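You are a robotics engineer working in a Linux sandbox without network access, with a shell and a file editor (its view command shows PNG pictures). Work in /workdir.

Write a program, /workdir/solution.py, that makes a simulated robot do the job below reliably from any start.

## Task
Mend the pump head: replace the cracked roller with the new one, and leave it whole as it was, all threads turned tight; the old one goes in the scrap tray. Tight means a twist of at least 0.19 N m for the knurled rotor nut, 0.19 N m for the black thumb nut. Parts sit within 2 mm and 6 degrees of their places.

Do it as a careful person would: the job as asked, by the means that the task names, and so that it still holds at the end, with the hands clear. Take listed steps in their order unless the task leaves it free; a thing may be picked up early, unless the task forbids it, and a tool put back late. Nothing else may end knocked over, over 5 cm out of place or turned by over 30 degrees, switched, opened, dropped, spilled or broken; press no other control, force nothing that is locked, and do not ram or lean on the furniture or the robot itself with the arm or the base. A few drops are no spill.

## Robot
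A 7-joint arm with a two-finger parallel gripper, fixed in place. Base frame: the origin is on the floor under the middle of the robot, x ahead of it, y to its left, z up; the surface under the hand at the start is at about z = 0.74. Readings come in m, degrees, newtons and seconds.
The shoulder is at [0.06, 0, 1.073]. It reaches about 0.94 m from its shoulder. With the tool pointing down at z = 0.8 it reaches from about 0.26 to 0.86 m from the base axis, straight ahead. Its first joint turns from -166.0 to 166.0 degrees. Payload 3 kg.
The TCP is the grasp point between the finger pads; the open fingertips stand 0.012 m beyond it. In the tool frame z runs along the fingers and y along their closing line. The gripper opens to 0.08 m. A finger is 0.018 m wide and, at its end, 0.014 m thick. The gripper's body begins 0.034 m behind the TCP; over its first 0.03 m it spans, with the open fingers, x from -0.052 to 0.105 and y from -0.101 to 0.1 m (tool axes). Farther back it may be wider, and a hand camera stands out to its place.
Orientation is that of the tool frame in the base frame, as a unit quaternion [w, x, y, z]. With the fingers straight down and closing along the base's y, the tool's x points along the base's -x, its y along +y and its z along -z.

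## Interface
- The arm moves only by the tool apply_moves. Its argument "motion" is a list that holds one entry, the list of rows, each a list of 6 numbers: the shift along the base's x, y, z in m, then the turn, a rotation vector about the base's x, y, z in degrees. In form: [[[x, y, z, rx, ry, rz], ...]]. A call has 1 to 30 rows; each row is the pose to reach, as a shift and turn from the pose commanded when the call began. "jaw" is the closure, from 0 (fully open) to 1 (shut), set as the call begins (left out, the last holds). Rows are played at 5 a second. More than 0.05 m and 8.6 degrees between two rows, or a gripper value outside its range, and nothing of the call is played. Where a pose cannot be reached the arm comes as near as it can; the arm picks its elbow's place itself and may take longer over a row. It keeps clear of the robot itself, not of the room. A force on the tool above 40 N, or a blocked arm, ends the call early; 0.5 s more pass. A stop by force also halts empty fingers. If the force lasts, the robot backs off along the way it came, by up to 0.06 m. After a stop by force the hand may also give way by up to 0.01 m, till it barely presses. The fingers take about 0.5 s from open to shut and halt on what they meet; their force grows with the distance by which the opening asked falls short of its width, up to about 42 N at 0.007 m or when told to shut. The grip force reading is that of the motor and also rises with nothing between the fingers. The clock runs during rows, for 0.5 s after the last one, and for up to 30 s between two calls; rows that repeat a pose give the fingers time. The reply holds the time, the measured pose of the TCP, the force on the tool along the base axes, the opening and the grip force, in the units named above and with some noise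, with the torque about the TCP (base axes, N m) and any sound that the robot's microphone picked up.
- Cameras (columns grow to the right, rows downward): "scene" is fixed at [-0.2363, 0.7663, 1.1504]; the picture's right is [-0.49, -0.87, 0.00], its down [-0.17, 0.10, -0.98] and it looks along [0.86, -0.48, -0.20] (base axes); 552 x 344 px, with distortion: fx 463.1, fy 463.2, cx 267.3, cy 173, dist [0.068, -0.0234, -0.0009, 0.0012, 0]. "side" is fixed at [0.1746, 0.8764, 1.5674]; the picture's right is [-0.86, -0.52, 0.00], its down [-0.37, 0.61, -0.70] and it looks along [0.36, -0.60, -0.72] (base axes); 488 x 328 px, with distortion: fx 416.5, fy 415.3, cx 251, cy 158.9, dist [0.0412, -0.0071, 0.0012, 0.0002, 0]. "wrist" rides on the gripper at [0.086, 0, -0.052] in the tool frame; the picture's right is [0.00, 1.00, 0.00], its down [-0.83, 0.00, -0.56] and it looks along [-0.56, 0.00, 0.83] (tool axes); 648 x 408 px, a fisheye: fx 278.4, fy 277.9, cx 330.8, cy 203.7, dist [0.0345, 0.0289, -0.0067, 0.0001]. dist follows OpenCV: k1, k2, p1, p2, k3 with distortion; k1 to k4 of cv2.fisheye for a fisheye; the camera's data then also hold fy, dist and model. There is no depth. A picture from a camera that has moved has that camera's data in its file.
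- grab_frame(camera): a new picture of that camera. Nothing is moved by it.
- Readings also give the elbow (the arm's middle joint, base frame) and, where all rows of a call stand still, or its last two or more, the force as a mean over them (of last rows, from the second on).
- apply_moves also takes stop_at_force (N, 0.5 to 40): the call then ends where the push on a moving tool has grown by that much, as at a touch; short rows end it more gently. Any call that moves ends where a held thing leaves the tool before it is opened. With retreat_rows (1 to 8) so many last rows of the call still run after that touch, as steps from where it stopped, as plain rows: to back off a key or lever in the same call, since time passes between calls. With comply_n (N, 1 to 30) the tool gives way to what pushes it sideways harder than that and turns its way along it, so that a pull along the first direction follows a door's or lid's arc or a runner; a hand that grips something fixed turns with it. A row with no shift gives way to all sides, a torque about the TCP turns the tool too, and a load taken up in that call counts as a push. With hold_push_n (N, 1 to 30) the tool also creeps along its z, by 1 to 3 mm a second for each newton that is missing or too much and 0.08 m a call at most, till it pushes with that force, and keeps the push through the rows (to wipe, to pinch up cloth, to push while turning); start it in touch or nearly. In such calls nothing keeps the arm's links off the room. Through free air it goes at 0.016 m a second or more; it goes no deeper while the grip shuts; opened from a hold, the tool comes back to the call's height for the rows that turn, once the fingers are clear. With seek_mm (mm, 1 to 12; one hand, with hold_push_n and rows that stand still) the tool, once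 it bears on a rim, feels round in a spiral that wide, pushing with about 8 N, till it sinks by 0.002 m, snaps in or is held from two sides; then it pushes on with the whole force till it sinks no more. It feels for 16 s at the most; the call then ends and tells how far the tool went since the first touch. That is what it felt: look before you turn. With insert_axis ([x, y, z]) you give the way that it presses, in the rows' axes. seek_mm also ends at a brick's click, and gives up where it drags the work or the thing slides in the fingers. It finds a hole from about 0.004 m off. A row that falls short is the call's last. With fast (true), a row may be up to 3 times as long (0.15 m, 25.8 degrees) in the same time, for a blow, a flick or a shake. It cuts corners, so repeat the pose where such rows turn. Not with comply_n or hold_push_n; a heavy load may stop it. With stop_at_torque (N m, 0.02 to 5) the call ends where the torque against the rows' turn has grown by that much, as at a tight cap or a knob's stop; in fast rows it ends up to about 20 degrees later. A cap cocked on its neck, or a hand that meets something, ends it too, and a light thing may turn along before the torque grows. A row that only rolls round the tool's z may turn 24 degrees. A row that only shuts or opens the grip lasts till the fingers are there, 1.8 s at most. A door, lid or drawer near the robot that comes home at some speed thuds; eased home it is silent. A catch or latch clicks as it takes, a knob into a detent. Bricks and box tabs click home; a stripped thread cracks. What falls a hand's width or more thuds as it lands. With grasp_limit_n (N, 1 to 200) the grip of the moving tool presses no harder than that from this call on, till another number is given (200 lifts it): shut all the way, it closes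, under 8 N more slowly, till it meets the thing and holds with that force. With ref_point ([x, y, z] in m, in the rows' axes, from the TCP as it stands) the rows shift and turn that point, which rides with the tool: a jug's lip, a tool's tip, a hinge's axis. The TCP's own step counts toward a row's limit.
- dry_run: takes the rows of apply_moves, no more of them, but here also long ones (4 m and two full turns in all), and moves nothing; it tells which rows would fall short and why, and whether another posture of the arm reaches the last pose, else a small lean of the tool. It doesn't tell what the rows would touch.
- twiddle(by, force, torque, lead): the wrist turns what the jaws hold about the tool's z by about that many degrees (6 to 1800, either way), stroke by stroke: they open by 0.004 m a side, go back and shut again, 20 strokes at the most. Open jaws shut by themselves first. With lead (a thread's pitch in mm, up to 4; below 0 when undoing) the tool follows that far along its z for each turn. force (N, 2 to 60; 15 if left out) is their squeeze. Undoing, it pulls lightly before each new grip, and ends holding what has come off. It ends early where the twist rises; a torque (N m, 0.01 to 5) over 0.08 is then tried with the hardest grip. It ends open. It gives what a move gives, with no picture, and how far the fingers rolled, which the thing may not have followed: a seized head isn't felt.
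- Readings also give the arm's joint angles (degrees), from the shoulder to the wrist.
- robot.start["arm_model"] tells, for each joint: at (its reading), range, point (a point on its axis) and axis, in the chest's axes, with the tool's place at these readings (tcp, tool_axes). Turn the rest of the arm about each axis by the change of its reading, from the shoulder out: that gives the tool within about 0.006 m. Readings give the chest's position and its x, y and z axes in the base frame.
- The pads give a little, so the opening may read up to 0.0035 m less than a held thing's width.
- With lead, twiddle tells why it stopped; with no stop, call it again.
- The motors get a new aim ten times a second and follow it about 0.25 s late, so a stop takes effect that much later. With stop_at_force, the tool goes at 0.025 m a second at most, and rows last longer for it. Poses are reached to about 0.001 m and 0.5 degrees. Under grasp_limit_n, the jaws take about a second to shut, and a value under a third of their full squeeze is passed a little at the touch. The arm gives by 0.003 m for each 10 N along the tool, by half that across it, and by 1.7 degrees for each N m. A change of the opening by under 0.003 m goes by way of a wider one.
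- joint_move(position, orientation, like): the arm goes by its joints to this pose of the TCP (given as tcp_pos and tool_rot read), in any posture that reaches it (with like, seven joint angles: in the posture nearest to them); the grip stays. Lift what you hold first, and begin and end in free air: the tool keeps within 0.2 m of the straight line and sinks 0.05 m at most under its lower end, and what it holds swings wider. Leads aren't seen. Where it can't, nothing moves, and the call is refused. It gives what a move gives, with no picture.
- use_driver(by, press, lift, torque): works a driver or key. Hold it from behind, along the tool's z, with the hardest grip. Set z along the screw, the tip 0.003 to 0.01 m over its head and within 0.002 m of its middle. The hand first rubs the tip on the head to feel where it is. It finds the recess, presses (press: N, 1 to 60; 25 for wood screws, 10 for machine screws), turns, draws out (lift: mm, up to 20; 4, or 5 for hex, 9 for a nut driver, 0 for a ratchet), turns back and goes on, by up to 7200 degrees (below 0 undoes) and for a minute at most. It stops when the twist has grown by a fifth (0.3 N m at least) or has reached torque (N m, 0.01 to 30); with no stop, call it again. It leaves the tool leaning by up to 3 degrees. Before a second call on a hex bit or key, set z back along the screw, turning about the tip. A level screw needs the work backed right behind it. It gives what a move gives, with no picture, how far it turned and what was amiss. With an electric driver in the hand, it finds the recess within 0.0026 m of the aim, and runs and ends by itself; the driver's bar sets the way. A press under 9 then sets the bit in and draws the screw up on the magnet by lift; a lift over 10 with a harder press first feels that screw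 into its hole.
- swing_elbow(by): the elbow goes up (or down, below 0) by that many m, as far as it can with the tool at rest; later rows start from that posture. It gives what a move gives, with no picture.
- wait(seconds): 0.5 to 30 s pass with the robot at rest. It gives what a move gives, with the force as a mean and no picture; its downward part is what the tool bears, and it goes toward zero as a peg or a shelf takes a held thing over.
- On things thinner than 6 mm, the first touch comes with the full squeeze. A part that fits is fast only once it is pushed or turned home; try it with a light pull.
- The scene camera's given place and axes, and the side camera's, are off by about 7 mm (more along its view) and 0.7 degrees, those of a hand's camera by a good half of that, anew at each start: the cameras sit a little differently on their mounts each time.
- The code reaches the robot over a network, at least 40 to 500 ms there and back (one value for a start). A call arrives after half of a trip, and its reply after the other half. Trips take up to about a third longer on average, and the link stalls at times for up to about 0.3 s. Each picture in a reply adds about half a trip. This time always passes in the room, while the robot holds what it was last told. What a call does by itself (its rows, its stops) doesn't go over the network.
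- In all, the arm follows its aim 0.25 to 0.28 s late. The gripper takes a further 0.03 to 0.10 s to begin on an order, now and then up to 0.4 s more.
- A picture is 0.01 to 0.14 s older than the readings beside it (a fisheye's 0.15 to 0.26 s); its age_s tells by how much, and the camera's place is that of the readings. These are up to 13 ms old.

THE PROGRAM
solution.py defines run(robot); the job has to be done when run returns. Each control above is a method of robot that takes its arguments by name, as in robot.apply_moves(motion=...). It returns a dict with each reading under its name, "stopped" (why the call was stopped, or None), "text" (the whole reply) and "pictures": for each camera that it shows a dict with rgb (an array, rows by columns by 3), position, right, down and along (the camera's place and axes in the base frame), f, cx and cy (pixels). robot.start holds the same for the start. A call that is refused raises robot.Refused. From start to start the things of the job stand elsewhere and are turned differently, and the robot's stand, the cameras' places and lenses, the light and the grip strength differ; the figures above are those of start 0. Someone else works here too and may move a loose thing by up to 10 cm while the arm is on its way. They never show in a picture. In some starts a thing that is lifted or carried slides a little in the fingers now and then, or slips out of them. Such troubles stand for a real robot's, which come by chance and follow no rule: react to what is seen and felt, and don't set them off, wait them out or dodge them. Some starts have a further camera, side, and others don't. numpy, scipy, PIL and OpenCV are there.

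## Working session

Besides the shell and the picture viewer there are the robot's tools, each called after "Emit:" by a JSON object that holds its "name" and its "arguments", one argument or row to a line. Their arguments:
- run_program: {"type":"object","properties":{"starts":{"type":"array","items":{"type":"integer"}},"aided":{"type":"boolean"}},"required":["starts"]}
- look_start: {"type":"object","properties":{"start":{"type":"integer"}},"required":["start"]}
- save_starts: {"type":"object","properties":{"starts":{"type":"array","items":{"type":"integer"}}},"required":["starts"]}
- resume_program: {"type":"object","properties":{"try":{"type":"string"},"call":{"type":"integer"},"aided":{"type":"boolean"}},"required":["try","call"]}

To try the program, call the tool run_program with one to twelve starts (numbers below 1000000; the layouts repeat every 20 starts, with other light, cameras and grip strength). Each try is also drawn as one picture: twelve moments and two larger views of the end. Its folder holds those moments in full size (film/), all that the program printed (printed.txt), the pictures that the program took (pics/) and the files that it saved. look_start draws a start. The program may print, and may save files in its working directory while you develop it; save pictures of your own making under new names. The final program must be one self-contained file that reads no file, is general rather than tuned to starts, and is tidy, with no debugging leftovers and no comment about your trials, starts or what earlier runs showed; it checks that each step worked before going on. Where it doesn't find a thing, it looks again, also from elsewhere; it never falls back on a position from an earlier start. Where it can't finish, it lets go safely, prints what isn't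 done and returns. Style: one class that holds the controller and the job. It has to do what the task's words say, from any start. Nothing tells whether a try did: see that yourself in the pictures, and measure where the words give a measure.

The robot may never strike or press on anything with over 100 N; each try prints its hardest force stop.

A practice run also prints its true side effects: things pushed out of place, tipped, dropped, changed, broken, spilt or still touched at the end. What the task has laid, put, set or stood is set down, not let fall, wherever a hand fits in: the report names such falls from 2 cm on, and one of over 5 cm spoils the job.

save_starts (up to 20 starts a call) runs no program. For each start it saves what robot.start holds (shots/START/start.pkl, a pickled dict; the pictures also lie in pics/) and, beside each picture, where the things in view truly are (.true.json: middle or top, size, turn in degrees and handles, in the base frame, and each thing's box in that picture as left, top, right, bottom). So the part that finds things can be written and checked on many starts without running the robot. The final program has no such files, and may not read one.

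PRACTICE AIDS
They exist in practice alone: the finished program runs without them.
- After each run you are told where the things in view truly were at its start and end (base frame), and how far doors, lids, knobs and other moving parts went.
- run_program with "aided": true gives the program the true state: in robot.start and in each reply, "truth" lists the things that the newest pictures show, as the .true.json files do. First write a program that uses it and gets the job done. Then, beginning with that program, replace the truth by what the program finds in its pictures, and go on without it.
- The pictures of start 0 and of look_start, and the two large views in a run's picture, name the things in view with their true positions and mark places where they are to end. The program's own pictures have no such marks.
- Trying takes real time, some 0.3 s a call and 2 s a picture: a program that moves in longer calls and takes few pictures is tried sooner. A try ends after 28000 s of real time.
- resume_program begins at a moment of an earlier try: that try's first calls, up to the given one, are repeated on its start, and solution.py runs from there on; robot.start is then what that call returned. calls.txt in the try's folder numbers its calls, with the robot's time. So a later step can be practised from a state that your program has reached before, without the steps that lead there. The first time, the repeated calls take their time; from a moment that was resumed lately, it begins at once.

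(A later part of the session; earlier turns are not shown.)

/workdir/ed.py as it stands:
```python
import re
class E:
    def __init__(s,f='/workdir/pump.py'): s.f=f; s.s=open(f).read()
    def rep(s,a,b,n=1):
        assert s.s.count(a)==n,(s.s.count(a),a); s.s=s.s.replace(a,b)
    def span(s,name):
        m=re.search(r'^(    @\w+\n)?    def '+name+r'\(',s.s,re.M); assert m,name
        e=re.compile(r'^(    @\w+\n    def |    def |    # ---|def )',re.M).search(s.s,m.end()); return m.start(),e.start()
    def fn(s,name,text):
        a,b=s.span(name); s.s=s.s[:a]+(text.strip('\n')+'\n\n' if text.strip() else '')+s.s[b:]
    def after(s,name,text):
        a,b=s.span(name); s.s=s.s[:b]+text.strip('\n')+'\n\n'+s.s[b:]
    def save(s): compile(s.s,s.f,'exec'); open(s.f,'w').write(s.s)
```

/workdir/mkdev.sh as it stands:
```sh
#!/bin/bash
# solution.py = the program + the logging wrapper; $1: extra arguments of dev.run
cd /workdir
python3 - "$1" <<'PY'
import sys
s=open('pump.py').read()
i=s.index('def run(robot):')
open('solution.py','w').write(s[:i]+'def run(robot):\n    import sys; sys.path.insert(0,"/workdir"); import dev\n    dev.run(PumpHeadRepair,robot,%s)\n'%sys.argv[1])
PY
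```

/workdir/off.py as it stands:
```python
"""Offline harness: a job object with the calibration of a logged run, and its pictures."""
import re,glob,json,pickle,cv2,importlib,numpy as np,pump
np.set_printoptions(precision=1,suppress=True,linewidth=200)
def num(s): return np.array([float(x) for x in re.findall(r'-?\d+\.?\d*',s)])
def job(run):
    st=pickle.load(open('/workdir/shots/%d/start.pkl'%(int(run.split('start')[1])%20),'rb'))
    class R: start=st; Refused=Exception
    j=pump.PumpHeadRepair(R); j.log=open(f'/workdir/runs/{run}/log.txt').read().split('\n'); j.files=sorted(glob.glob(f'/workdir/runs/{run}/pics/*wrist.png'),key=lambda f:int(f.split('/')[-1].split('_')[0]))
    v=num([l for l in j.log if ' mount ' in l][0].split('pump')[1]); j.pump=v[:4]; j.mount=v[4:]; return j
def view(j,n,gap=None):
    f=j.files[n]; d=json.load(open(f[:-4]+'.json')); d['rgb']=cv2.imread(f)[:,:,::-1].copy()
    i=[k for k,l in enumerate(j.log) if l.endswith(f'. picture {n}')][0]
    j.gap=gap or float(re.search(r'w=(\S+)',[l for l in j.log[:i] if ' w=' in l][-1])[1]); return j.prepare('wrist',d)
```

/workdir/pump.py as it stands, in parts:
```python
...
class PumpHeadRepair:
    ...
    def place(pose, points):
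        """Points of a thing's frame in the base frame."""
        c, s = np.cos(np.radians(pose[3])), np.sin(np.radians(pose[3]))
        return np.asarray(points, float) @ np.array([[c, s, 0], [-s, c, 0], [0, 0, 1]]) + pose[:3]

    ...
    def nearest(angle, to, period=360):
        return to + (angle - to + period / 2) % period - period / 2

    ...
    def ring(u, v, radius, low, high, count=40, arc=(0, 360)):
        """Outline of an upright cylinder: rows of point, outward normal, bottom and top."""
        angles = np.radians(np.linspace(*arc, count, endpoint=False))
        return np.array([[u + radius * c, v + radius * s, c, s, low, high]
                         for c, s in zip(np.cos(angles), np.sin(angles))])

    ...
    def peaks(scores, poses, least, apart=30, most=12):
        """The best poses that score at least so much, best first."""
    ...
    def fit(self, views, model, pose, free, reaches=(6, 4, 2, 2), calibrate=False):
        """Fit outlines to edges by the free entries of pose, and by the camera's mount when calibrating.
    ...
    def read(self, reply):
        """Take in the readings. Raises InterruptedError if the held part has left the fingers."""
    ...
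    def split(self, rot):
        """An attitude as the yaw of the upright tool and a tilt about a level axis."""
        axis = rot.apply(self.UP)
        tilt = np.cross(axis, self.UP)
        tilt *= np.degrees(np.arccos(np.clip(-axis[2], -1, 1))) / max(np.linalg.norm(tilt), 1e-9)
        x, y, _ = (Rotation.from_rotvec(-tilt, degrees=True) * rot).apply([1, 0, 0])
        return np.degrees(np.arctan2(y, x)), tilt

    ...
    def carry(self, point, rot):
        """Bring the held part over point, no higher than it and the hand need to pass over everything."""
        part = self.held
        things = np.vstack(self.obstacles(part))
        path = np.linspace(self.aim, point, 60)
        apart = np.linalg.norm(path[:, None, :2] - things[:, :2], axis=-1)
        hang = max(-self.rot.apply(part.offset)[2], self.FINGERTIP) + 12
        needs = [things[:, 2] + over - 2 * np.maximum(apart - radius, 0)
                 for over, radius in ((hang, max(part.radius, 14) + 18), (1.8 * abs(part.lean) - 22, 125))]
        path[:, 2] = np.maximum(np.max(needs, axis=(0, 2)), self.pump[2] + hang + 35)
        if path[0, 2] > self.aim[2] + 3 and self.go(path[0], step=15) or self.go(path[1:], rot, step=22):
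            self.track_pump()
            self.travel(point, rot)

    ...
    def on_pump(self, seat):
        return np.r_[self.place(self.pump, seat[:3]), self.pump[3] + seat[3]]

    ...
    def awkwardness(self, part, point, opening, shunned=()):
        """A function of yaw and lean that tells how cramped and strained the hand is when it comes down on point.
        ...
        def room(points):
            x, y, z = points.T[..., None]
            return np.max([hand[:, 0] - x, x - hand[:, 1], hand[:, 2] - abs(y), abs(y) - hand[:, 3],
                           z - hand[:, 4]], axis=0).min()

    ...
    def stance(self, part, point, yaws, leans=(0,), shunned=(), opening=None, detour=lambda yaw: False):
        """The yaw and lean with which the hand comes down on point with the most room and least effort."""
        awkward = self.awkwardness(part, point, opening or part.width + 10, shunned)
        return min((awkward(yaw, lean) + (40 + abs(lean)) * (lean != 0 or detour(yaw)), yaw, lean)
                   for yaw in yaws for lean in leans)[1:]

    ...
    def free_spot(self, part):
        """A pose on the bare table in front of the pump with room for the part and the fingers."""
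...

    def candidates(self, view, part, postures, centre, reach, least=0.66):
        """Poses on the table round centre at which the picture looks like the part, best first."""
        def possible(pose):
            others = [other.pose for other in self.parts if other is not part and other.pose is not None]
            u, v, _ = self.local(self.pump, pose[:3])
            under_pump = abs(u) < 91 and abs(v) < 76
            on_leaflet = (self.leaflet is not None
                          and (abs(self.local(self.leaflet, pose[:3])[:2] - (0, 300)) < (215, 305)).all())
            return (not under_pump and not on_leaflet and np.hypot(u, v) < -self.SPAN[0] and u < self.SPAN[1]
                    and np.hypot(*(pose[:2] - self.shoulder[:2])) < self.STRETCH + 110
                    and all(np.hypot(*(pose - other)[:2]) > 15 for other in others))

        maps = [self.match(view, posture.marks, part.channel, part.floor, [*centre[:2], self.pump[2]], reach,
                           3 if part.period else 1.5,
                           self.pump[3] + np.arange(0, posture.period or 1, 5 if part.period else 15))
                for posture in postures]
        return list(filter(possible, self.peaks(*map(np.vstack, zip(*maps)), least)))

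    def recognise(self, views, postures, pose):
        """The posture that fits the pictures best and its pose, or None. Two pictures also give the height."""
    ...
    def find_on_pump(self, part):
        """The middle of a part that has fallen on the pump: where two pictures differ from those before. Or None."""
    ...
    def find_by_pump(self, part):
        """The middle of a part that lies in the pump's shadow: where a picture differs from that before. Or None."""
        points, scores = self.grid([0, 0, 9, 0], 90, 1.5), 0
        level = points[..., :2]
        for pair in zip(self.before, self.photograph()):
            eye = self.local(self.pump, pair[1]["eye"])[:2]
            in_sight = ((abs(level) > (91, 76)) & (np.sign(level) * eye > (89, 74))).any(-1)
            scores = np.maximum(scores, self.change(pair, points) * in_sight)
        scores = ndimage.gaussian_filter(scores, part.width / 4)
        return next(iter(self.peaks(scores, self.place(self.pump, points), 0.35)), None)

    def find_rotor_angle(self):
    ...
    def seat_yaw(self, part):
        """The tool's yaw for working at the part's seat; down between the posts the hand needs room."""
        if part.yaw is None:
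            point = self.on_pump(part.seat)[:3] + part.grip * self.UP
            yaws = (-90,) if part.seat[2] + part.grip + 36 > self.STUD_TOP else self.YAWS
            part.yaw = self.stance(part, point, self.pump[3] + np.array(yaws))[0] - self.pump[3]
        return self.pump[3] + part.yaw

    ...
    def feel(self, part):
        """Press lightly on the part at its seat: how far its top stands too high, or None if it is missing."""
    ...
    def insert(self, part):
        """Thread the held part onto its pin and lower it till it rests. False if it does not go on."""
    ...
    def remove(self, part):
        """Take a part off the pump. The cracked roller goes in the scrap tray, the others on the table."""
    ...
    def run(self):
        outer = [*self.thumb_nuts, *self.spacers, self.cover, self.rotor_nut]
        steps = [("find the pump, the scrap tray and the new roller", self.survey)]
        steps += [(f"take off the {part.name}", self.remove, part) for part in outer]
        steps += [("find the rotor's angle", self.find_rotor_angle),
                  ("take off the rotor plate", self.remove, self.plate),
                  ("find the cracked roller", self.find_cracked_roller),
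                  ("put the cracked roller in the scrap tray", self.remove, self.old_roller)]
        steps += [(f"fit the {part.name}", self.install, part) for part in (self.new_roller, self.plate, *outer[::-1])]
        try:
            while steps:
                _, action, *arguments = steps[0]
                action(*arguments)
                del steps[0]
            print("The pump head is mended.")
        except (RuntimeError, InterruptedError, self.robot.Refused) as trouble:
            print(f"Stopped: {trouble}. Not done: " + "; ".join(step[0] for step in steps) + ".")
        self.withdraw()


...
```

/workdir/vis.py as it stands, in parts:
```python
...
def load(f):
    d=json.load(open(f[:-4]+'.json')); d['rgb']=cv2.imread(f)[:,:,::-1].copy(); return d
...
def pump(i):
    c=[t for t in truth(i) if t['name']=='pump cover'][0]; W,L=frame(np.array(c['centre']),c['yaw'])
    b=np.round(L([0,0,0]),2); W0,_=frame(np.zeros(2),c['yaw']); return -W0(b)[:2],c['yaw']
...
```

View /workdir/tmp/a.png

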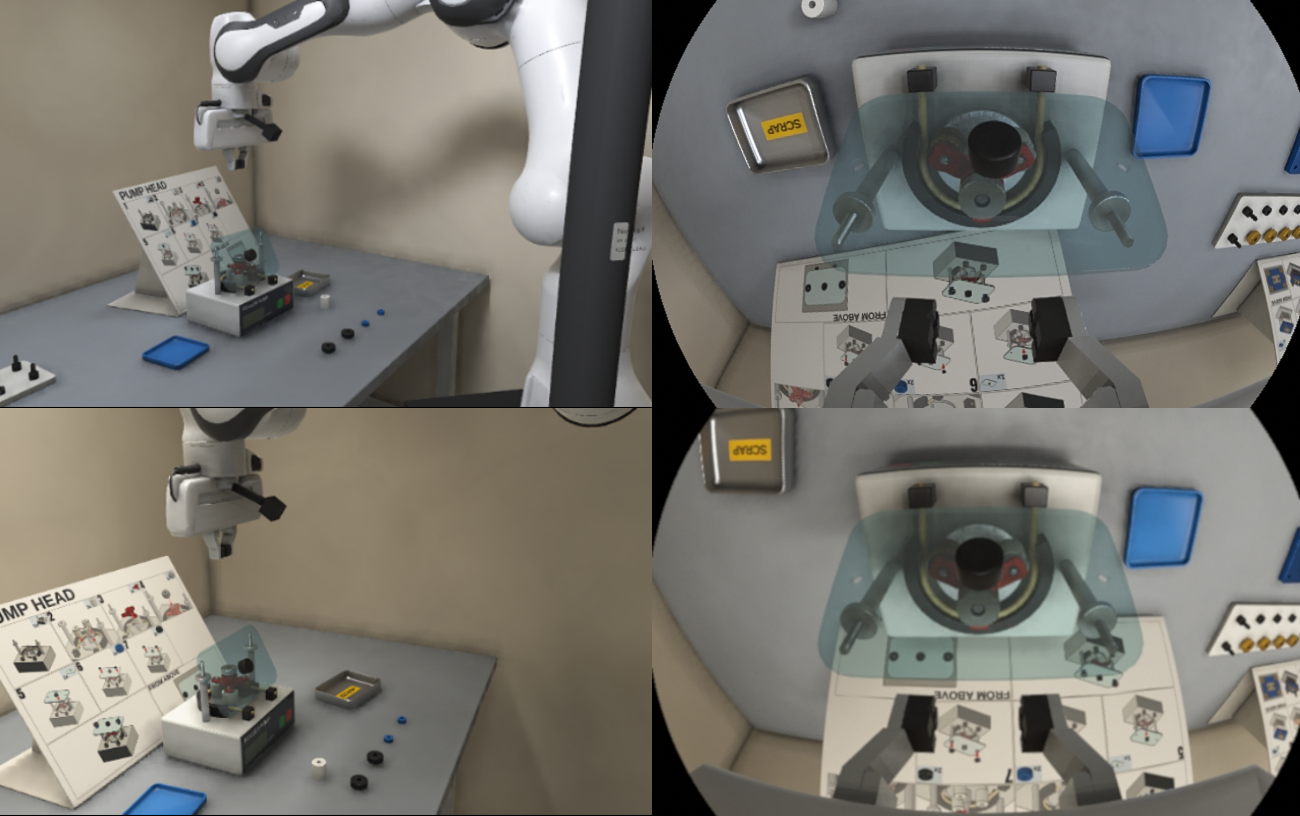

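```bash
cd /workdir && cat > tmp/e18.py <<'P'
import sys; sys.path.insert(0,'/workdir')
import off,cv2,numpy as np,re,glob,pickle
from multiprocessing import Pool
def one(f):
    run=f.split('/')[-2]; L=open(f).read().split('\n'); out=[]
    if not any('postures' in l and '> approach' in l and '1 postures' not in l for l in L): return out
    j=off.job(run)
    for i,l in enumerate(L):
        m=re.search(r'T approach (thumb nut|spacer|cover|rotor nut|rotor plate|new roller|cracked roller) (.*?) (\[.*\]) err (\[.*\]) tilt (\d+)',l)
        if not m: continue
        s=[k for k in range(i) if '> approach' in L[k]][-1]
        if '1 postures' in L[s]: continue
        part=next(p for p in j.parts if p.name==m[1])
        j.pump=off.num([x for x in L[:i] if re.search(r' pump \[',x)][-1].split('pump')[1])[:4]
        st=[k for k in range(s,i) if '< stance' in L[k]][-1]
        rk=[k for k in range(s,st) if '< recognise = (' in L[k]][-1]
        rough=off.num(L[rk].split('=')[1].split('cpu')[0])
        far=off.view(j,int([x for x in L[:rk] if '. picture' in x][-1].split()[-1])); near=off.view(j,int([x for x in L[:i] if '. picture' in x][-1].split()[-1]))
        got=off.num([x for x in L[:i] if '< recognise = (' in x][-1].split('=')[1].split('cpu')[0]); true=got[:3]-off.num(m[4])
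        rec={}
        for name,views in (('two',[far,near]),('near',[near]),('far',[far])):
            free=(0,1,2)[:len(views)+1]; r=[]
            for k,po in enumerate(part.postures):
                fits=[j.fit(views,po.outline,rough+[0,0,0,t],(*free,3) if po.period else free,(5,4,2,2)) for t in range(0,180 if po.lying else 1,30)]
                p,q=max(fits,key=lambda x:x[1]); r.append((po.lying,q,p[:2]-true[:2],p[2]-j.pump[2]))
            rec[name]=r
        out.append((run,l.split()[0],m[1],int(m[5]),true[2]-j.pump[2],rec))
    return out
if __name__=='__main__':
    with Pool(4) as p: res=sum(p.map(one,sorted(glob.glob('/workdir/runs/02[6-9]*/log.txt')+glob.glob('/workdir/runs/030*/log.txt')),1),[])
    pickle.dump(res,open('/workdir/tmp/e18.pkl','wb')); print(len(res))
P
nproc; time python3 tmp/e18.py
```

```text
2
132
real	1m11.856s
user	2m9.390s
sys	0m0.606s
```

```bash
cd /workdir && cat > tmp/e19.py <<'P'
import pickle,numpy as np
np.set_printoptions(precision=1,suppress=True,linewidth=200)
res=pickle.load(open('/workdir/tmp/e18.pkl','rb'))
def rec(r,two,only=None):
    ks=[k for k in range(len(r)) if only is None or only(k)]
    k=max(ks,key=lambda k:r[k][1]-0.1*r[k][0])
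    return k if r[k][1]>(0.66 if r[k][0] and not two else 0.5) else None
for run,call,name,tilt,z,R in res:
    n=len(R['two']); want=0 if tilt<20 else (n-1 if tilt<135 else 1)
    a,b=rec(R['two'],1),rec(R['near'],0)
    if a!=want or b!=want or np.hypot(*R['near'][want][2])>2 or abs(R['two'][want][3]-z)>1.5:
        print(run[:3],run[9:],call,name,'tilt',tilt,'z %.1f'%z,'want',want,'two',a,'near',b,'| two',[f"{x[1]:.2f}/{np.hypot(*x[2]):.1f}/{x[3]:.1f}" for x in R['two']],'near',[f"{x[1]:.2f}/{np.hypot(*x[2]):.1f}" for x in R['near']])
for key in('two','near'):
    e=[np.hypot(*R[key][0][2]) for *_,tilt,z,R in res if tilt<20 and z<2]; print(key,np.percentile(e,[50,90,100]))
P
python3 tmp/e19.py
```

```text
028 135 493 rotor plate tilt 0 z 0.8 want 0 two 0 near 0 | two ['0.76/4.8/-0.0', '0.38/6.3/2.7'] near ['0.69/4.8', '0.41/4.8']
028 138 746 spacer tilt 90 z -2.2 want 1 two 1 near 1 | two ['0.30/1.9/5.4', '0.93/0.7/0.5'] near ['0.28/2.3', '0.96/0.4']
029 142 404 rotor plate tilt 180 z 0.3 want 1 two 1 near 1 | two ['0.38/4.8/0.6', '0.91/4.8/0.7'] near ['0.38/5.3', '0.88/5.2']
029 142 429 rotor plate tilt 0 z 0.3 want 0 two 0 near 0 | two ['0.82/4.3/0.9', '0.38/4.1/-0.3'] near ['0.79/4.1', '0.37/4.1']
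029 142 494 cracked roller tilt 90 z -3.7 want 1 two 1 near 1 | two ['0.22/1.3/-0.1', '0.89/0.5/0.4'] near ['0.33/1.8', '0.93/0.1']
029 142 518 cracked roller tilt 90 z -4.7 want 1 two 1 near 1 | two ['0.29/3.9/-4.1', '0.88/0.5/1.7'] near ['0.28/3.0', '1.00/0.7']
029 144 566 new roller tilt 90 z -1.4 want 1 two 1 near 1 | two ['0.33/2.3/-3.8', '0.89/0.4/1.4'] near ['0.37/2.5', '0.96/0.6']
029 144 607 new roller tilt 90 z -2.4 want 1 two 1 near 1 | two ['0.38/4.4/-6.0', '0.86/1.0/0.5'] near ['0.42/1.7', '0.89/1.2']
029 144 631 new roller tilt 90 z -0.4 want 1 two 1 near 1 | two ['0.32/2.7/-3.3', '0.95/0.7/1.4'] near ['0.23/0.5', '0.93/0.6']
029 144 645 new roller tilt 90 z -0.4 want 1 two 1 near 1 | two ['0.30/3.3/-5.6', '0.95/1.3/2.0'] near ['0.28/0.8', '1.00/0.4']
029 144 660 new roller tilt 90 z -0.4 want 1 two 1 near 1 | two ['0.30/2.6/-3.3', '0.93/1.0/1.8'] near ['0.27/2.0', '0.96/0.6']
029 144 674 new roller tilt 90 z -0.4 want 1 two 1 near 1 | two ['0.29/2.9/-4.5', '0.89/0.7/1.1'] near ['0.32/2.0', '0.93/0.3']
029 144 688 new roller tilt 90 z -0.4 want 1 two 1 near 1 | two ['0.30/2.1/-2.4', '0.93/1.1/1.7'] near ['0.20/0.9', '0.96/0.5']
029 144 702 new roller tilt 90 z -0.4 want 1 two 1 near 1 | two ['0.31/2.9/-4.2', '0.91/1.0/1.5'] near ['0.33/2.6', '0.96/0.4']
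029 144 717 new roller tilt 90 z -0.4 want 1 two 1 near 1 | two ['0.32/2.7/-4.8', '0.93/1.0/1.6'] near ['0.30/2.3', '0.96/0.5']
029 144 731 new roller tilt 90 z -0.4 want 1 two 1 near 1 | two ['0.29/2.7/-3.6', '0.95/1.3/2.2'] near ['0.30/0.6', '0.93/0.6']
029 144 745 new roller tilt 90 z -0.4 want 1 two 1 near 1 | two ['0.33/2.7/-3.7', '0.96/1.4/2.3'] near ['0.27/1.5', '1.00/0.6']
029 144 760 new roller tilt 90 z -0.4 want 1 two 1 near 1 | two ['0.26/2.0/-1.8', '0.93/1.1/1.9'] near ['0.33/2.4', '0.93/0.4']
029 145 405 rotor nut tilt 0 z 0.5 want 0 two 0 near 2 | two ['0.78/0.6/1.2', '0.61/0.7/6.2', '0.52/3.5/-2.9'] near ['0.63/1.0', '0.37/1.1', '0.75/0.3']
029 145 467 rotor nut tilt 0 z 0.5 want 0 two 0 near 2 | two ['0.78/0.7/0.5', '0.62/0.6/5.4', '0.52/1.0/-1.6'] near ['0.65/1.0', '0.48/4.2', '0.79/0.2']
029 146 530 rotor plate tilt 0 z 0.7 want 0 two 0 near 0 | two ['0.79/6.1/0.4', '0.42/6.7/1.3'] near ['0.76/5.8', '0.38/5.8']
029 148 447 rotor plate tilt 0 z 0.6 want 0 two 0 near 0 | two ['0.94/3.7/-0.1', '0.38/4.3/0.7'] near ['0.90/3.7', '0.40/3.7']
029 148 465 rotor plate tilt 0 z 0.6 want 0 two 0 near 0 | two ['0.87/3.8/-0.5', '0.41/4.4/0.7'] near ['0.76/4.1', '0.40/4.1']
029 148 689 rotor plate tilt 0 z 0.6 want 0 two 0 near 0 | two ['0.92/4.2/-0.1', '0.46/5.2/0.9'] near ['0.83/4.3', '0.36/4.3']
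029 148 706 rotor plate tilt 0 z 0.6 want 0 two 0 near 0 | two ['0.87/3.7/-0.9', '0.42/4.5/0.5'] near ['0.74/4.3', '0.40/4.3']
029 149 446 rotor nut tilt 90 z -1.7 want 2 two None near None | two ['0.10/151.6/6.4', '0.04/152.5/-3.9', '0.21/151.3/11.1'] near ['0.17/153.4', '0.13/154.4', '0.29/154.3']
029 149 480 rotor nut tilt 90 z -1.7 want 2 two 2 near None | two ['0.14/153.6/4.7', '0.15/156.4/8.4', '0.52/152.8/2.9'] near ['0.05/151.1', '0.13/150.1', '0.32/150.0']
029 149 518 rotor nut tilt 90 z -1.7 want 2 two 2 near None | two ['0.14/162.7/-0.9', '0.15/163.1/3.6', '0.52/160.1/0.5'] near ['0.07/159.9', '0.10/161.1', '0.29/157.7']
029 149 707 rotor nut tilt 90 z -1.7 want 2 two 2 near 2 | two ['0.29/8.3/-1.2', '0.32/7.2/3.3', '0.61/6.8/-0.1'] near ['0.20/7.7', '0.27/7.8', '0.68/6.8']
029 151 321 spacer tilt 180 z 1.1 want 1 two 0 near 0 | two ['0.78/0.4/0.6', '0.61/1.1/-3.7'] near ['0.87/0.6', '0.82/2.8']
029 151 387 spacer tilt 180 z 1.1 want 1 two 1 near 1 | two ['0.28/116.6/8.0', '0.88/120.5/-0.5'] near ['0.43/122.8', '1.00/120.2']
029 151 411 spacer tilt 180 z 1.1 want 1 two 1 near 1 | two ['0.19/152.1/5.9', '0.73/152.2/-0.8'] near ['0.38/152.0', '0.96/152.3']
029 151 433 spacer tilt 180 z 1.1 want 1 two 0 near 0 | two ['0.83/150.8/0.8', '0.71/150.9/-5.0'] near ['0.83/150.9', '0.61/150.7']
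029 159 495 rotor plate tilt 180 z 0.6 want 1 two 1 near 1 | two ['0.35/8.3/-4.5', '0.92/5.5/-0.7'] near ['0.42/5.1', '0.90/5.1']
029 159 518 rotor plate tilt 180 z 0.6 want 1 two 1 near 1 | two ['0.36/8.3/-4.4', '0.88/5.4/-0.4'] near ['0.38/5.1', '0.92/5.1']
029 159 539 rotor plate tilt 180 z 0.6 want 1 two 1 near 1 | two ['0.35/8.8/-5.2', '0.92/5.4/-0.6'] near ['0.41/5.1', '0.91/5.1']
029 159 561 rotor plate tilt 180 z 0.6 want 1 two 1 near 1 | two ['0.36/8.4/-4.4', '0.95/5.6/-0.6'] near ['0.42/5.1', '0.90/5.2']
029 159 582 rotor plate tilt 180 z 0.6 want 1 two 1 near 1 | two ['0.35/7.3/-2.8', '0.88/5.3/-0.0'] near ['0.40/5.3', '0.90/5.3']
029 159 603 rotor plate tilt 180 z 0.6 want 1 two 1 near 1 | two ['0.35/8.1/-3.8', '0.88/5.2/0.1'] near ['0.42/5.3', '0.90/5.3']
029 159 625 rotor plate tilt 180 z 0.6 want 1 two 1 near 1 | two ['0.36/8.5/-4.4', '0.91/5.2/-0.1'] near ['0.41/5.2', '0.92/5.2']
029 159 646 rotor plate tilt 180 z 0.6 want 1 two 1 near 1 | two ['0.33/7.4/-3.2', '0.91/5.3/-0.3'] near ['0.41/5.0', '0.91/5.0']
029 159 669 rotor plate tilt 180 z 0.6 want 1 two 1 near 1 | two ['0.36/8.5/-4.5', '0.90/5.4/-0.3'] near ['0.41/5.2', '0.91/5.2']
029 159 690 rotor plate tilt 180 z 0.6 want 1 two 1 near 1 | two ['0.34/7.0/-2.5', '0.88/5.2/-0.1'] near ['0.40/5.2', '0.92/5.2']
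029 159 711 rotor plate tilt 180 z 0.6 want 1 two 1 near 1 | two ['0.35/8.6/-4.6', '0.94/5.3/-0.3'] near ['0.41/5.2', '0.91/5.2']
029 159 733 rotor plate tilt 180 z 0.6 want 1 two 1 near 1 | two ['0.35/8.4/-4.3', '0.90/5.1/0.1'] near ['0.41/5.2', '0.91/5.2']
029 160 221 spacer tilt 0 z 1.1 want 0 two 0 near 0 | two ['0.83/1.0/-0.6', '0.55/4.6/-7.0'] near ['0.82/0.6', '0.50/0.7']
030 144 601 rotor plate tilt 0 z 0.7 want 0 two 0 near 0 | two ['0.89/5.3/0.5', '0.45/6.1/1.2'] near ['0.83/4.8', '0.36/4.8']
030 144 621 rotor plate tilt 0 z 0.7 want 0 two 0 near 0 | two ['0.85/5.0/0.1', '0.46/6.2/2.0'] near ['0.83/4.9', '0.40/4.9']
030 144 765 rotor nut tilt 180 z 0.7 want 1 two 1 near None | two ['0.56/0.9/-1.8', '0.72/0.8/2.5', '0.46/1.1/1.4'] near ['0.35/3.6', '0.50/2.9', '0.46/1.6']
030 145 494 rotor plate tilt 0 z 0.7 want 0 two 0 near 0 | two ['0.92/5.0/0.1', '0.40/6.0/1.3'] near ['0.92/4.9', '0.38/5.0']
030 145 512 rotor plate tilt 0 z 0.7 want 0 two 0 near 0 | two ['0.85/4.9/-0.2', '0.40/6.3/2.3'] near ['0.76/5.0', '0.38/5.0']
030 150 452 rotor nut tilt 0 z 0.7 want 0 two 0 near 0 | two ['0.85/0.0/1.3', '0.64/2.0/-0.2', '0.57/5.6/-5.7'] near ['0.82/2.1', '0.45/1.7', '0.57/4.7']
030 151 488 rotor plate tilt 0 z 0.5 want 0 two 0 near 0 | two ['0.79/4.5/-1.1', '0.39/6.9/2.7'] near ['0.76/5.1', '0.37/5.1']
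030 154 583 cracked roller tilt 180 z 0.6 want 1 two 0 near 0 | two ['0.98/1.6/-0.3', '0.52/3.3/-0.3'] near ['1.00/1.5', '0.64/3.1']
030 155 240 spacer tilt 180 z 0.9 want 1 two 0 near 0 | two ['0.88/0.9/0.2', '0.52/3.3/-2.4'] near ['0.87/1.0', '0.54/1.7']
030 155 440 rotor plate tilt 0 z 104.9 want 0 two 1 near 1 | two ['0.39/255.9/1.4', '0.76/255.9/1.1'] near ['0.38/256.2', '0.91/256.2']
030 155 465 rotor plate tilt 0 z 104.9 want 0 two 1 near 1 | two ['0.38/327.0/-9.3', '0.91/331.7/-0.5'] near ['0.40/332.0', '0.90/332.0']
030 155 489 rotor plate tilt 0 z 104.9 want 0 two 0 near 0 | two ['0.88/246.0/0.5', '0.46/246.2/0.9'] near ['0.81/246.1', '0.38/246.1']
030 159 441 rotor plate tilt 180 z 0.6 want 1 two 1 near 1 | two ['0.44/5.8/1.4', '0.90/5.6/0.9'] near ['0.40/5.0', '0.91/5.0']
030 159 466 rotor plate tilt 0 z 0.6 want 0 two 0 near 0 | two ['0.89/5.8/0.6', '0.43/5.9/0.7'] near ['0.86/5.6', '0.37/5.5']
two [0.6 4.4 6.1]
near [0.7 4.5 5.8]
```

```bash
cd /workdir && cat > tmp/e20.py <<'P'
import sys; sys.path.insert(0,'/workdir')
import off,cv2,numpy as np
j=off.job('030_start150'); j.pump=np.array([578.9,409.4,739.3,314.9])
for p in (*j.thumb_nuts,*j.spacers,j.cover): p.pose=j.on_pump([*p.spot,0,0])
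j.new_roller.pose=np.array([457,357,739.3,0]); j.old_roller.pose=np.array([0,0,0,0.])
part=j.rotor_nut
for uv in ((-24.7,-97),(48,-92),(0,-110),(110,0),(-110,-30)):
    pt=j.place(j.pump,[*uv,part.grip]); c=j.awkwardness(part,pt,part.width+10)
    T=sorted((round(c(j.pump[3]+y,l)+(40+abs(l))*(l!=0)),int(j.nearest(y,0)),l) for y in j.YAWS for l in (0,-8,-15,-30,10,20,30))
    print(uv,T[:14])
P
python3 tmp/e20.py
```

```text
(-24.7, -97) [(282, -90, 0), (305, -105, -30), (308, -105, -15), (332, -90, -8), (334, -90, -30), (344, -105, 0), (352, -105, -8), (353, -90, -15), (359, -120, 0), (380, -135, 0), (399, -75, -30), (403, -120, -8), (405, -135, -8), (411, -120, -15)]
(48, -92) [(253, -75, -30), (266, -60, -30), (267, -75, -15), (271, -90, -8), (275, -90, -15), (275, -90, 0), (304, -90, -30), (324, -75, -8), (335, -105, -30), (342, -75, 0), (343, -60, 0), (345, -45, 0), (350, 75, 30), (351, -105, -15)]
(0, -110) [(284, -90, 0), (302, -90, -30), (306, 90, 30), (307, -90, -15), (316, -105, -15), (319, -75, -30), (319, 90, 20), (325, -105, -30), (326, 90, 10), (329, -105, 0), (332, -75, -15), (333, -105, -8), (344, -75, 0), (346, -90, -8)]
(110, 0) [(239, 0, -30), (250, -15, -30), (250, 0, 0), (253, 15, -30), (280, 0, -8), (287, 0, -15), (327, -15, -15), (330, 15, -15), (338, -180, 30), (347, -15, 0), (351, 15, 0), (364, -165, 30), (365, -180, 10), (367, 165, 30)]
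(-110, -30) [(212, 0, 30), (239, -180, -30), (246, -15, 30), (248, -165, -30), (249, -150, -30), (262, -180, -8), (269, -180, -15), (276, -165, -15), (298, 15, 30), (304, 30, 30), (309, -165, -8), (330, -180, 0), (339, -165, 0), (345, -135, 0)]
```

```bash
cd /workdir && python3 - <<'P'
from ed import E
e=E()
e.rep("""            crowding = sum(max(12 - room(rot.inv().apply(thing)), 0) for thing in things)
""","""            rooms = [room(rot.inv().apply(thing)) for thing in things]
            crowding = sum(max(12 - gap, 0) + 2 * max(-gap, 0) for gap in rooms)
""")
e.rep("""        return (posture, pose) if quality > (0.66 if posture.lying and len(views) == 1 else 0.5) else None
""","""        return (posture, pose) if quality > 0.5 + 0.16 * posture.lying / len(views) else None
""")
e.rep("""            if not found or not 2.5 < found[1][2] - self.pump[2] < 8:
                # Unless the part is clearly raised, the table's height is better known than two pictures tell it.
                found = self.recognise([near], postures, rough)
""","""            if not found or not -3 < found[1][2] - self.pump[2] < 8:
                found = self.recognise([near], postures, rough)
            elif found[1][2] < self.pump[2] + 2.5:
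                # Unless the part is clearly raised, the table's height is better known than two pictures tell it.
                found = self.recognise([near], found[:1], rough) or found
""")
e.save()
P
python3 tmp/e20.py; sed -i 's/^j.new_roller.pose=np.array(\[457,357,739.3,0\])/j.new_roller.pose=np.array([0,0,739.3,0])/' tmp/e20.py; python3 tmp/e20.py
```

```text
(-24.7, -97) [(390, -105, -30), (394, -90, -30), (479, -90, 0), (494, 75, 30), (511, -105, -15), (530, -90, -8), (550, -90, -15), (574, -75, -30), (614, 90, 10), (623, 90, 30), (686, -105, -8), (712, -120, -30), (723, 90, 20), (752, 90, 0)]
(48, -92) [(375, -75, -30), (411, -60, -30), (414, -90, -30), (448, -75, -15), (474, -90, -15), (477, -90, -8), (480, -105, -30), (484, 90, 20), (491, 90, 30), (495, 75, 30), (515, -90, 0), (623, 90, 10), (634, -75, -8), (648, 75, 20)]
(0, -110) [(306, -90, -30), (309, 90, 30), (319, -75, -30), (333, -105, -30), (339, 90, 20), (346, 90, 10), (361, -90, -15), (413, -105, -15), (429, -75, -15), (452, -90, 0), (454, 75, 30), (505, -105, -8), (514, -90, -8), (514, 75, 20)]
(110, 0) [(319, 0, -30), (355, -15, -30), (358, 15, -30), (487, 0, -8), (492, 0, 0), (494, 0, -15), (497, -180, 10), (509, -180, 30), (544, -165, 30), (547, 165, 30), (574, -165, 20), (577, 165, 20), (602, -180, 20), (615, -15, -15)]
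(-110, -30) [(212, 0, 30), (319, -180, -30), (343, -15, 30), (349, -165, -30), (355, -150, -30), (431, -180, -8), (438, -180, -15), (463, -165, -15), (472, 0, 20), (473, 15, 30), (482, 30, 30), (510, 0, 10), (554, 15, 20), (577, -165, -8)]
(-24.7, -97) [(280, -90, -30), (314, -75, -30), (319, -105, -30), (423, 75, 30), (426, -90, 0), (464, -90, -8), (471, -90, -15), (480, -105, -15), (509, 90, 30), (545, 90, 10), (618, -75, -15), (633, 90, 20), (647, -120, -30), (670, -105, -8)]
(48, -92) [(355, -90, -30), (375, -75, -30), (409, -105, -30), (411, -60, -30), (424, 75, 30), (432, 90, 30), (448, -75, -15), (474, -90, -15), (477, -90, -8), (484, 90, 20), (515, -90, 0), (623, 90, 10), (634, -75, -8), (636, 75, 20)]
(0, -110) [(181, -90, -30), (184, 90, 30), (201, -105, -30), (201, -75, -30), (228, 90, 20), (249, 90, 10), (257, -90, -15), (322, 75, 30), (323, -105, -15), (323, -75, -15), (372, -90, 0), (414, 75, 20), (420, -90, -8), (427, -105, -8)]
(110, 0) [(319, 0, -30), (355, -15, -30), (358, 15, -30), (487, 0, -8), (492, 0, 0), (494, 0, -15), (497, -180, 10), (509, -180, 30), (544, -165, 30), (547, 165, 30), (574, -165, 20), (577, 165, 20), (602, -180, 20), (615, -15, -15)]
(-110, -30) [(212, 0, 30), (319, -180, -30), (343, -15, 30), (349, -165, -30), (355, -150, -30), (431, -180, -8), (438, -180, -15), (463, -165, -15), (472, 0, 20), (473, 15, 30), (482, 30, 30), (510, 0, 10), (554, 15, 20), (577, -165, -8)]
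```

```bash
cd /workdir && python3 - <<'P'
from ed import E
e=E()
e.rep("""    def candidates(self, view, part, postures, centre, reach, least=0.66):
        \"\"\"Poses on the table round centre at which the picture looks like the part, best first.\"\"\"
        def possible(pose):
            others = [other.pose for other in self.parts if other is not part and other.pose is not None]
            u, v, _""","""    def taken(self, part, point):
        \"\"\"Whether another part is known to stand at point.\"\"\"
        return any(np.hypot(*(point[:2] - other.pose[:2])) < 15
                   for other in self.parts if other is not part and other.pose is not None)

    def candidates(self, view, part, postures, centre, reach, least=0.66):
        \"\"\"Poses on the table round centre at which the picture looks like the part, best first.\"\"\"
        def possible(pose):
            u, v, _""")
e.rep("""                    and np.hypot(*(pose[:2] - self.shoulder[:2])) < self.STRETCH + 110
                    and all(np.hypot(*(pose - other)[:2]) > 15 for other in others))
""","""                    and np.hypot(*(pose[:2] - self.shoulder[:2])) < self.STRETCH + 110 and not self.taken(part, pose))
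""")
e.rep("""        return next(iter(self.peaks(scores, self.place(self.pump, points), 0.35)), None)
""","""        middles = self.peaks(scores, self.place(self.pump, points), 0.35)
        return next((middle for middle in middles if not self.taken(part, middle)), None)
""")
e.rep("""        part = self.held
        if yaw is None:
            yaw = self.pump[3] - 90""","""        part = self.held
        if part.home is None:
            part.home = self.free_spot(part)
        if yaw is None:
            yaw = self.pump[3] - 90""")
e.after("remove",'''
    def scrap(self, part):
        """Put a part in the scrap tray. If it is lost on the way, but clear of the pump, the repair goes on."""
        try:
            self.remove(part)
        except RuntimeError as trouble:
            if self.held or self.feel(part) is not None or self.find_on_pump(part) is not None:
                raise
            print(f"Not done: put the {part.name} in the scrap tray ({trouble}).")
''')
e.rep("""("put the cracked roller in the scrap tray", self.remove, self.old_roller)]""","""("put the cracked roller in the scrap tray", self.scrap, self.old_roller)]""")
e.save()
P
awk 'length>120' pump.py
cat > tmp/e21.py <<'P'
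import sys; sys.path.insert(0,'/workdir'); sys.path.insert(0,'/workdir/old')
import off,numpy as np,pump,pump_v8,glob,re
# do the planner's usual choices stay the same?
for f in sorted(glob.glob('/workdir/runs/028*/log.txt')):
    run=f.split('/')[-2]; out=[]
    for mod in (pump_v8,pump):
        off.pump=mod; j=off.job(run); L=j.log
        g=lambda k:off.num([x for x in L if re.search(' '+k+r' \[',x)][0].split(k)[1])[:4]
        j.leaflet=g('leaflet'); j.tray=g('tray'); j.plate.seat=g('rotor'); r=[]
        for p in j.parts[:7]:
            r.append(round(j.seat_yaw(p)-j.pump[3])); p.pose=j.on_pump([*p.spot,0,0])
        j.new_roller.pose=off.num([x for x in L if '< recognise = (new roller' in x][0].split('=')[1])[:4]
        j.old_roller.seat=g('cracked'); j.new_roller.seat=g('cracked')
        pins=[j.place([0,0,0,j.plate.seat[3]+t],[26,0,0]) for t in (0,120,240)]
        rim=j.ring(0,0,11,0,104,16)[:,[0,1,5]]
        j.pump_solid=np.vstack([j.pump_solid]+[p+rim for p in pins if np.hypot(*(p-j.old_roller.seat[:3])[:2])>5])
        r.append(round(j.seat_yaw(j.old_roller)-j.pump[3]))
        y,l=j.stance(j.old_roller,j.tray[:3]+32*j.UP,j.pump[3]+j.YAWS,(0,-8,-15,10)); r+= [round(y-j.pump[3]),l]
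        j.old_roller.pose=j.tray
        r.append(round(j.seat_yaw(j.new_roller)-j.pump[3]))
        y,l=j.stance(j.new_roller,j.new_roller.pose[:3]+28*j.UP,j.pump[3]+j.YAWS,(0,-8,-15,-30,10,20,30)); r+= [round(y-j.pump[3]),l]
        out.append(r)
    print(run,out[0],'same' if out[0]==out[1] else out[1])
P
python3 tmp/e21.py
```

```text
028_start130 [-90, -90, -90, -90, -90, -90, 225, 0, 270, 0, 0, 270, -15] same
028_start131 [-90, -90, -90, -90, -90, -90, 315, 0, 270, 0, 0, 270, -15] same
028_start132 [-90, -90, -90, -90, -90, -90, 225, 0, 315, 0, 0, 270, -15] same
028_start133 [-90, -90, -90, -90, -90, -90, 225, 0, 270, 0, 0, 270, 0] same
028_start134 [-90, -90, -90, -90, -90, -90, 225, 0, 270, 0, 0, 255, 0] same
028_start135 [-90, -90, -90, -90, -90, -90, 225, 0, 30, 0, 0, 270, 0] same
028_start136 [-90, -90, -90, -90, -90, -90, 225, 0, 270, 0, 0, 270, 0] same
028_start137 [-90, -90, -90, -90, -90, -90, 315, 0, 270, 0, 0, 270, 0] same
028_start138 [-90, -90, -90, -90, -90, -90, 225, 0, 270, 0, 0, 270, -30] same
028_start139 [-90, -90, -90, -90, -90, -90, 315, 0, 330, 0, 0, 285, -15] same
028_start140 [-90, -90, -90, -90, -90, -90, 225, 0, 270, 0, 0, 270, 0] same
028_start141 [-90, -90, -90, -90, -90, -90, 225, 0, 270, 0, 0, 270, 0] same
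```

```bash
cd /workdir && ./mkdev.sh "chance={'thumb nut':0.15,'spacer':0.2,'rotor nut':0.35,'rotor plate':0.6,'new roller':0.6,'cracked roller':0.6,'cover':0.3},seed=3" && tail -3 solution.py
```

```text
def run(robot):
    import sys; sys.path.insert(0,"/workdir"); import dev
    dev.run(PumpHeadRepair,robot,chance={'thumb nut':0.15,'spacer':0.2,'rotor nut':0.35,'rotor plate':0.6,'new roller':0.6,'cracked roller':0.6,'cover':0.3},seed=3)
```

Emit:
{"name": "run_program", "arguments": {
  "starts": [145,150,151,155],
  "aided": true
}}

```text
start 145: the program ran to its end; ended at 2101 s after 1118 calls; force stops 2, the hardest at 40 N; side effects: none; picture: runs/032_start145/film.png
truly, at the start (base frame, m): roller middle [0.563, 0.464, 0.831], turned -45.0 degrees; roller middle [0.519, 0.452, 0.831], turned -45.0 degrees; roller middle [0.463, 0.616, 0.753], turned 74.0 degrees; rotor plate middle [0.548, 0.449, 0.853], turned -45.0 degrees; pump cover middle [0.544, 0.445, 0.899], turned -45.0 degrees; nylon spacer middle [0.496, 0.494, 0.897], turned -45.0 degrees; nylon spacer middle [0.593, 0.397, 0.897], turned -45.0 degrees; knurled rotor nut middle [0.544, 0.445, 0.868], turned -45.0 degrees; black thumb nut middle [0.496, 0.494, 0.907], turned -45.0 degrees; black thumb nut middle [0.593, 0.397, 0.907], turned -45.0 degrees; cracked roller middle [0.551, 0.42, 0.831], turned -45.0 degrees; scrap top [0.647, 0.283, 0.744], turned -48.0 degrees
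truly, at the end (base frame, m): roller middle [0.563, 0.463, 0.831], turned -45.0 degrees; roller middle [0.52, 0.452, 0.831], turned -42.0 degrees; roller middle [0.551, 0.42, 0.831], turned -149.0 degrees; rotor plate middle [0.548, 0.448, 0.853], turned -46.0 degrees; pump cover middle [0.545, 0.445, 0.899], turned -45.0 degrees; nylon spacer middle [0.496, 0.493, 0.897], turned -44.0 degrees; nylon spacer middle [0.593, 0.396, 0.897], turned -45.0 degrees; knurled rotor nut middle [0.544, 0.445, 0.868], turned 180.0 degrees; black thumb nut middle [0.496, 0.494, 0.907], turned -74.0 degrees; black thumb nut middle [0.593, 0.396, 0.907], turned 6.0 degrees; cracked roller middle [0.646, 0.285, 0.757], turned -14.0 degrees; scrap top [0.647, 0.283, 0.744], turned -48.0 degrees; roller pump middle [0.544, 0.445, 0.826], turned -45.0 degrees; spares dish middle [0.389, 0.573, 0.746], turned -39.0 degrees; pump leaflet middle [0.735, 0.625, 0.873], turned -61.0 degrees; scrap tray middle [0.647, 0.283, 0.751], turned -48.0 degrees
the rotor nut slipped out of the fingers
the rotor plate slipped out of the fingers
the new roller slipped out of the fingers
the thumb nut slipped out of the fingers
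The pump head is mended.

start 150: the program ran to its end; ended at 910 s after 554 calls; force stops 2, the hardest at 40 N; side effects: none; picture: runs/032_start150/film.png
truly, at the start (base frame, m): roller middle [0.598, 0.429, 0.831], turned -45.0 degrees; roller middle [0.555, 0.417, 0.831], turned -45.0 degrees; roller middle [0.457, 0.357, 0.753], turned -73.0 degrees; rotor plate middle [0.584, 0.414, 0.853], turned -45.0 degrees; pump cover middle [0.58, 0.41, 0.899], turned -45.0 degrees; nylon spacer middle [0.531, 0.459, 0.897], turned -45.0 degrees; nylon spacer middle [0.629, 0.361, 0.897], turned -45.0 degrees; knurled rotor nut middle [0.58, 0.41, 0.868], turned -45.0 degrees; black thumb nut middle [0.531, 0.459, 0.907], turned -45.0 degrees; black thumb nut middle [0.629, 0.361, 0.907], turned -45.0 degrees; cracked roller middle [0.587, 0.385, 0.831], turned -45.0 degrees; scrap top [0.79, 0.222, 0.744], turned -67.0 degrees
truly, at the end (base frame, m): roller middle [0.597, 0.428, 0.831], turned -44.0 degrees; roller middle [0.554, 0.416, 0.831], turned -44.0 degrees; roller middle [0.457, 0.357, 0.753], turned -73.0 degrees; rotor plate middle [0.582, 0.414, 0.853], turned -44.0 degrees; pump cover middle [0.296, 0.384, 0.751], turned -44.0 degrees; nylon spacer middle [0.484, 0.161, 0.744], turned -42.0 degrees; nylon spacer middle [0.534, 0.113, 0.744], turned -45.0 degrees; knurled rotor nut middle [0.494, 0.358, 0.746], turned 20.0 degrees; black thumb nut middle [0.384, 0.264, 0.746], turned 120.0 degrees; black thumb nut middle [0.432, 0.212, 0.746], turned 40.0 degrees; cracked roller middle [0.586, 0.385, 0.831], turned -44.0 degrees; scrap top [0.79, 0.222, 0.744], turned -67.0 degrees; roller pump middle [0.578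, 0.41, 0.826], turned -44.0 degrees; spares dish middle [0.424, 0.537, 0.746], turned -39.0 degrees; pump leaflet middle [0.732, 0.647, 0.873], turned -54.0 degrees
the spacer slipped out of the fingers
the rotor nut slipped out of the fingers
Stopped: the rotor nut could not be picked up. Not done: take off the rotor nut; find the rotor's angle; take off the rotor plate; find the cracked roller; put the cracked roller in the scrap tray; fit the new roller; fit the rotor plate; fit the rotor nut; fit the cover; fit the spacer; fit the spacer; fit the thumb nut; fit the thumb nut.

start 151: the program ran to its end; ended at 2058 s after 1188 calls; force stops 0; side effects: none; picture: runs/032_start151/film.png
truly, at the start (base frame, m): roller middle [0.12, 0.626, 0.831], turned 0.0 degrees; roller middle [0.098, 0.587, 0.831], turned 0.0 degrees; roller middle [0.094, 0.47, 0.753], turned -12.0 degrees; rotor plate middle [0.12, 0.605, 0.853], turned 0.0 degrees; pump cover middle [0.12, 0.6, 0.899], turned 0.0 degrees; nylon spacer middle [0.051, 0.6, 0.897], turned 0.0 degrees; nylon spacer middle [0.189, 0.6, 0.897], turned 0.0 degrees; knurled rotor nut middle [0.12, 0.6, 0.868], turned 0.0 degrees; black thumb nut middle [0.051, 0.6, 0.907], turned 0.0 degrees; black thumb nut middle [0.189, 0.6, 0.907], turned 0.0 degrees; cracked roller middle [0.143, 0.587, 0.831], turned 0.0 degrees; scrap top [0.372, 0.695, 0.744], turned 12.0 degrees
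truly, at the end (base frame, m): roller middle [0.121, 0.626, 0.831], turned 0.0 degrees; roller middle [0.098, 0.587, 0.831], turned 0.0 degrees; roller middle [0.143, 0.587, 0.831], turned 166.0 degrees; rotor plate middle [0.126, 0.597, 0.853], turned -120.0 degrees; pump cover middle [0.121, 0.6, 0.899], turned 0.0 degrees; nylon spacer middle [0.051, 0.6, 0.897], turned -9.0 degrees; nylon spacer middle [0.189, 0.6, 0.897], turned 0.0 degrees; knurled rotor nut middle [0.121, 0.6, 0.868], turned -130.0 degrees; black thumb nut middle [0.052, 0.6, 0.907], turned -18.0 degrees; black thumb nut middle [0.19, 0.6, 0.907], turned -17.0 degrees; cracked roller middle [0.375, 0.696, 0.757], turned -15.0 degrees; scrap top [0.372, 0.695, 0.744], turned 12.0 degrees; roller pump middle [0.121, 0.6, 0.826], turned 0.0 degrees; spares dish middle [-0.08, 0.58, 0.746], turned 6.0 degrees; pump leaflet middle [0.168, 0.897, 0.873], turned -2.0 degrees
the thumb nut slipped out of the fingers
the spacer slipped out of the fingers
the spacer slipped out of the fingers
the rotor plate slipped out of the fingers
the cracked roller slipped out of the fingers
the new roller slipped out of the fingers
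the rotor plate slipped out of the fingers
The pump head is mended.

start 155: the program ran to its end; ended at 2549 s after 1398 calls; force stops 0; side effects: rp worn was dropped, not set down; picture: runs/032_start155/film.png
truly, at the start (base frame, m): roller middle [0.669, 0.429, 0.831], turned -45.0 degrees; roller middle [0.625, 0.417, 0.831], turned -45.0 degrees; roller middle [0.434, 0.44, 0.753], turned 13.0 degrees; rotor plate middle [0.654, 0.414, 0.853], turned -45.0 degrees; pump cover middle [0.651, 0.41, 0.899], turned -45.0 degrees; nylon spacer middle [0.602, 0.459, 0.897], turned -45.0 degrees; nylon spacer middle [0.699, 0.361, 0.897], turned -45.0 degrees; knurled rotor nut middle [0.651, 0.41, 0.868], turned -45.0 degrees; black thumb nut middle [0.602, 0.459, 0.907], turned -45.0 degrees; black thumb nut middle [0.699, 0.361, 0.907], turned -45.0 degrees; cracked roller middle [0.657, 0.385, 0.831], turned -45.0 degrees; scrap top [0.766, 0.26, 0.744], turned -72.0 degrees
truly, at the end (base frame, m): roller middle [0.669, 0.427, 0.831], turned -45.0 degrees; roller middle [0.625, 0.416, 0.831], turned -45.0 degrees; roller middle [0.657, 0.384, 0.831], turned 96.0 degrees; rotor plate middle [0.654, 0.413, 0.853], turned -46.0 degrees; pump cover middle [0.651, 0.409, 0.899], turned -45.0 degrees; nylon spacer middle [0.602, 0.458, 0.897], turned 1.0 degrees; nylon spacer middle [0.699, 0.36, 0.897], turned -25.0 degrees; knurled rotor nut middle [0.65, 0.409, 0.868], turned 172.0 degrees; black thumb nut middle [0.602, 0.458, 0.907], turned -164.0 degrees; black thumb nut middle [0.699, 0.36, 0.907], turned -169.0 degrees; cracked roller middle [0.747, 0.289, 0.757], turned 19.0 degrees; scrap top [0.766, 0.26, 0.744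], turned -72.0 degrees; roller pump middle [0.65, 0.409, 0.826], turned -45.0 degrees; pump leaflet middle [0.744, 0.604, 0.873], turned -48.0 degrees; spares dish middle [0.495, 0.537, 0.746], turned -39.0 degrees; scrap tray middle [0.766, 0.26, 0.751], turned -72.0 degrees
the spacer slipped out of the fingers
the rotor plate slipped out of the fingers
the cracked roller slipped out of the fingers
Not done: put the cracked roller in the scrap tray (the cracked roller is lost or lies where the fingers cannot get at it).
the new roller slipped out of the fingers
the rotor plate slipped out of the fingers
the spacer slipped out of the fingers
The pump head is mended.
```

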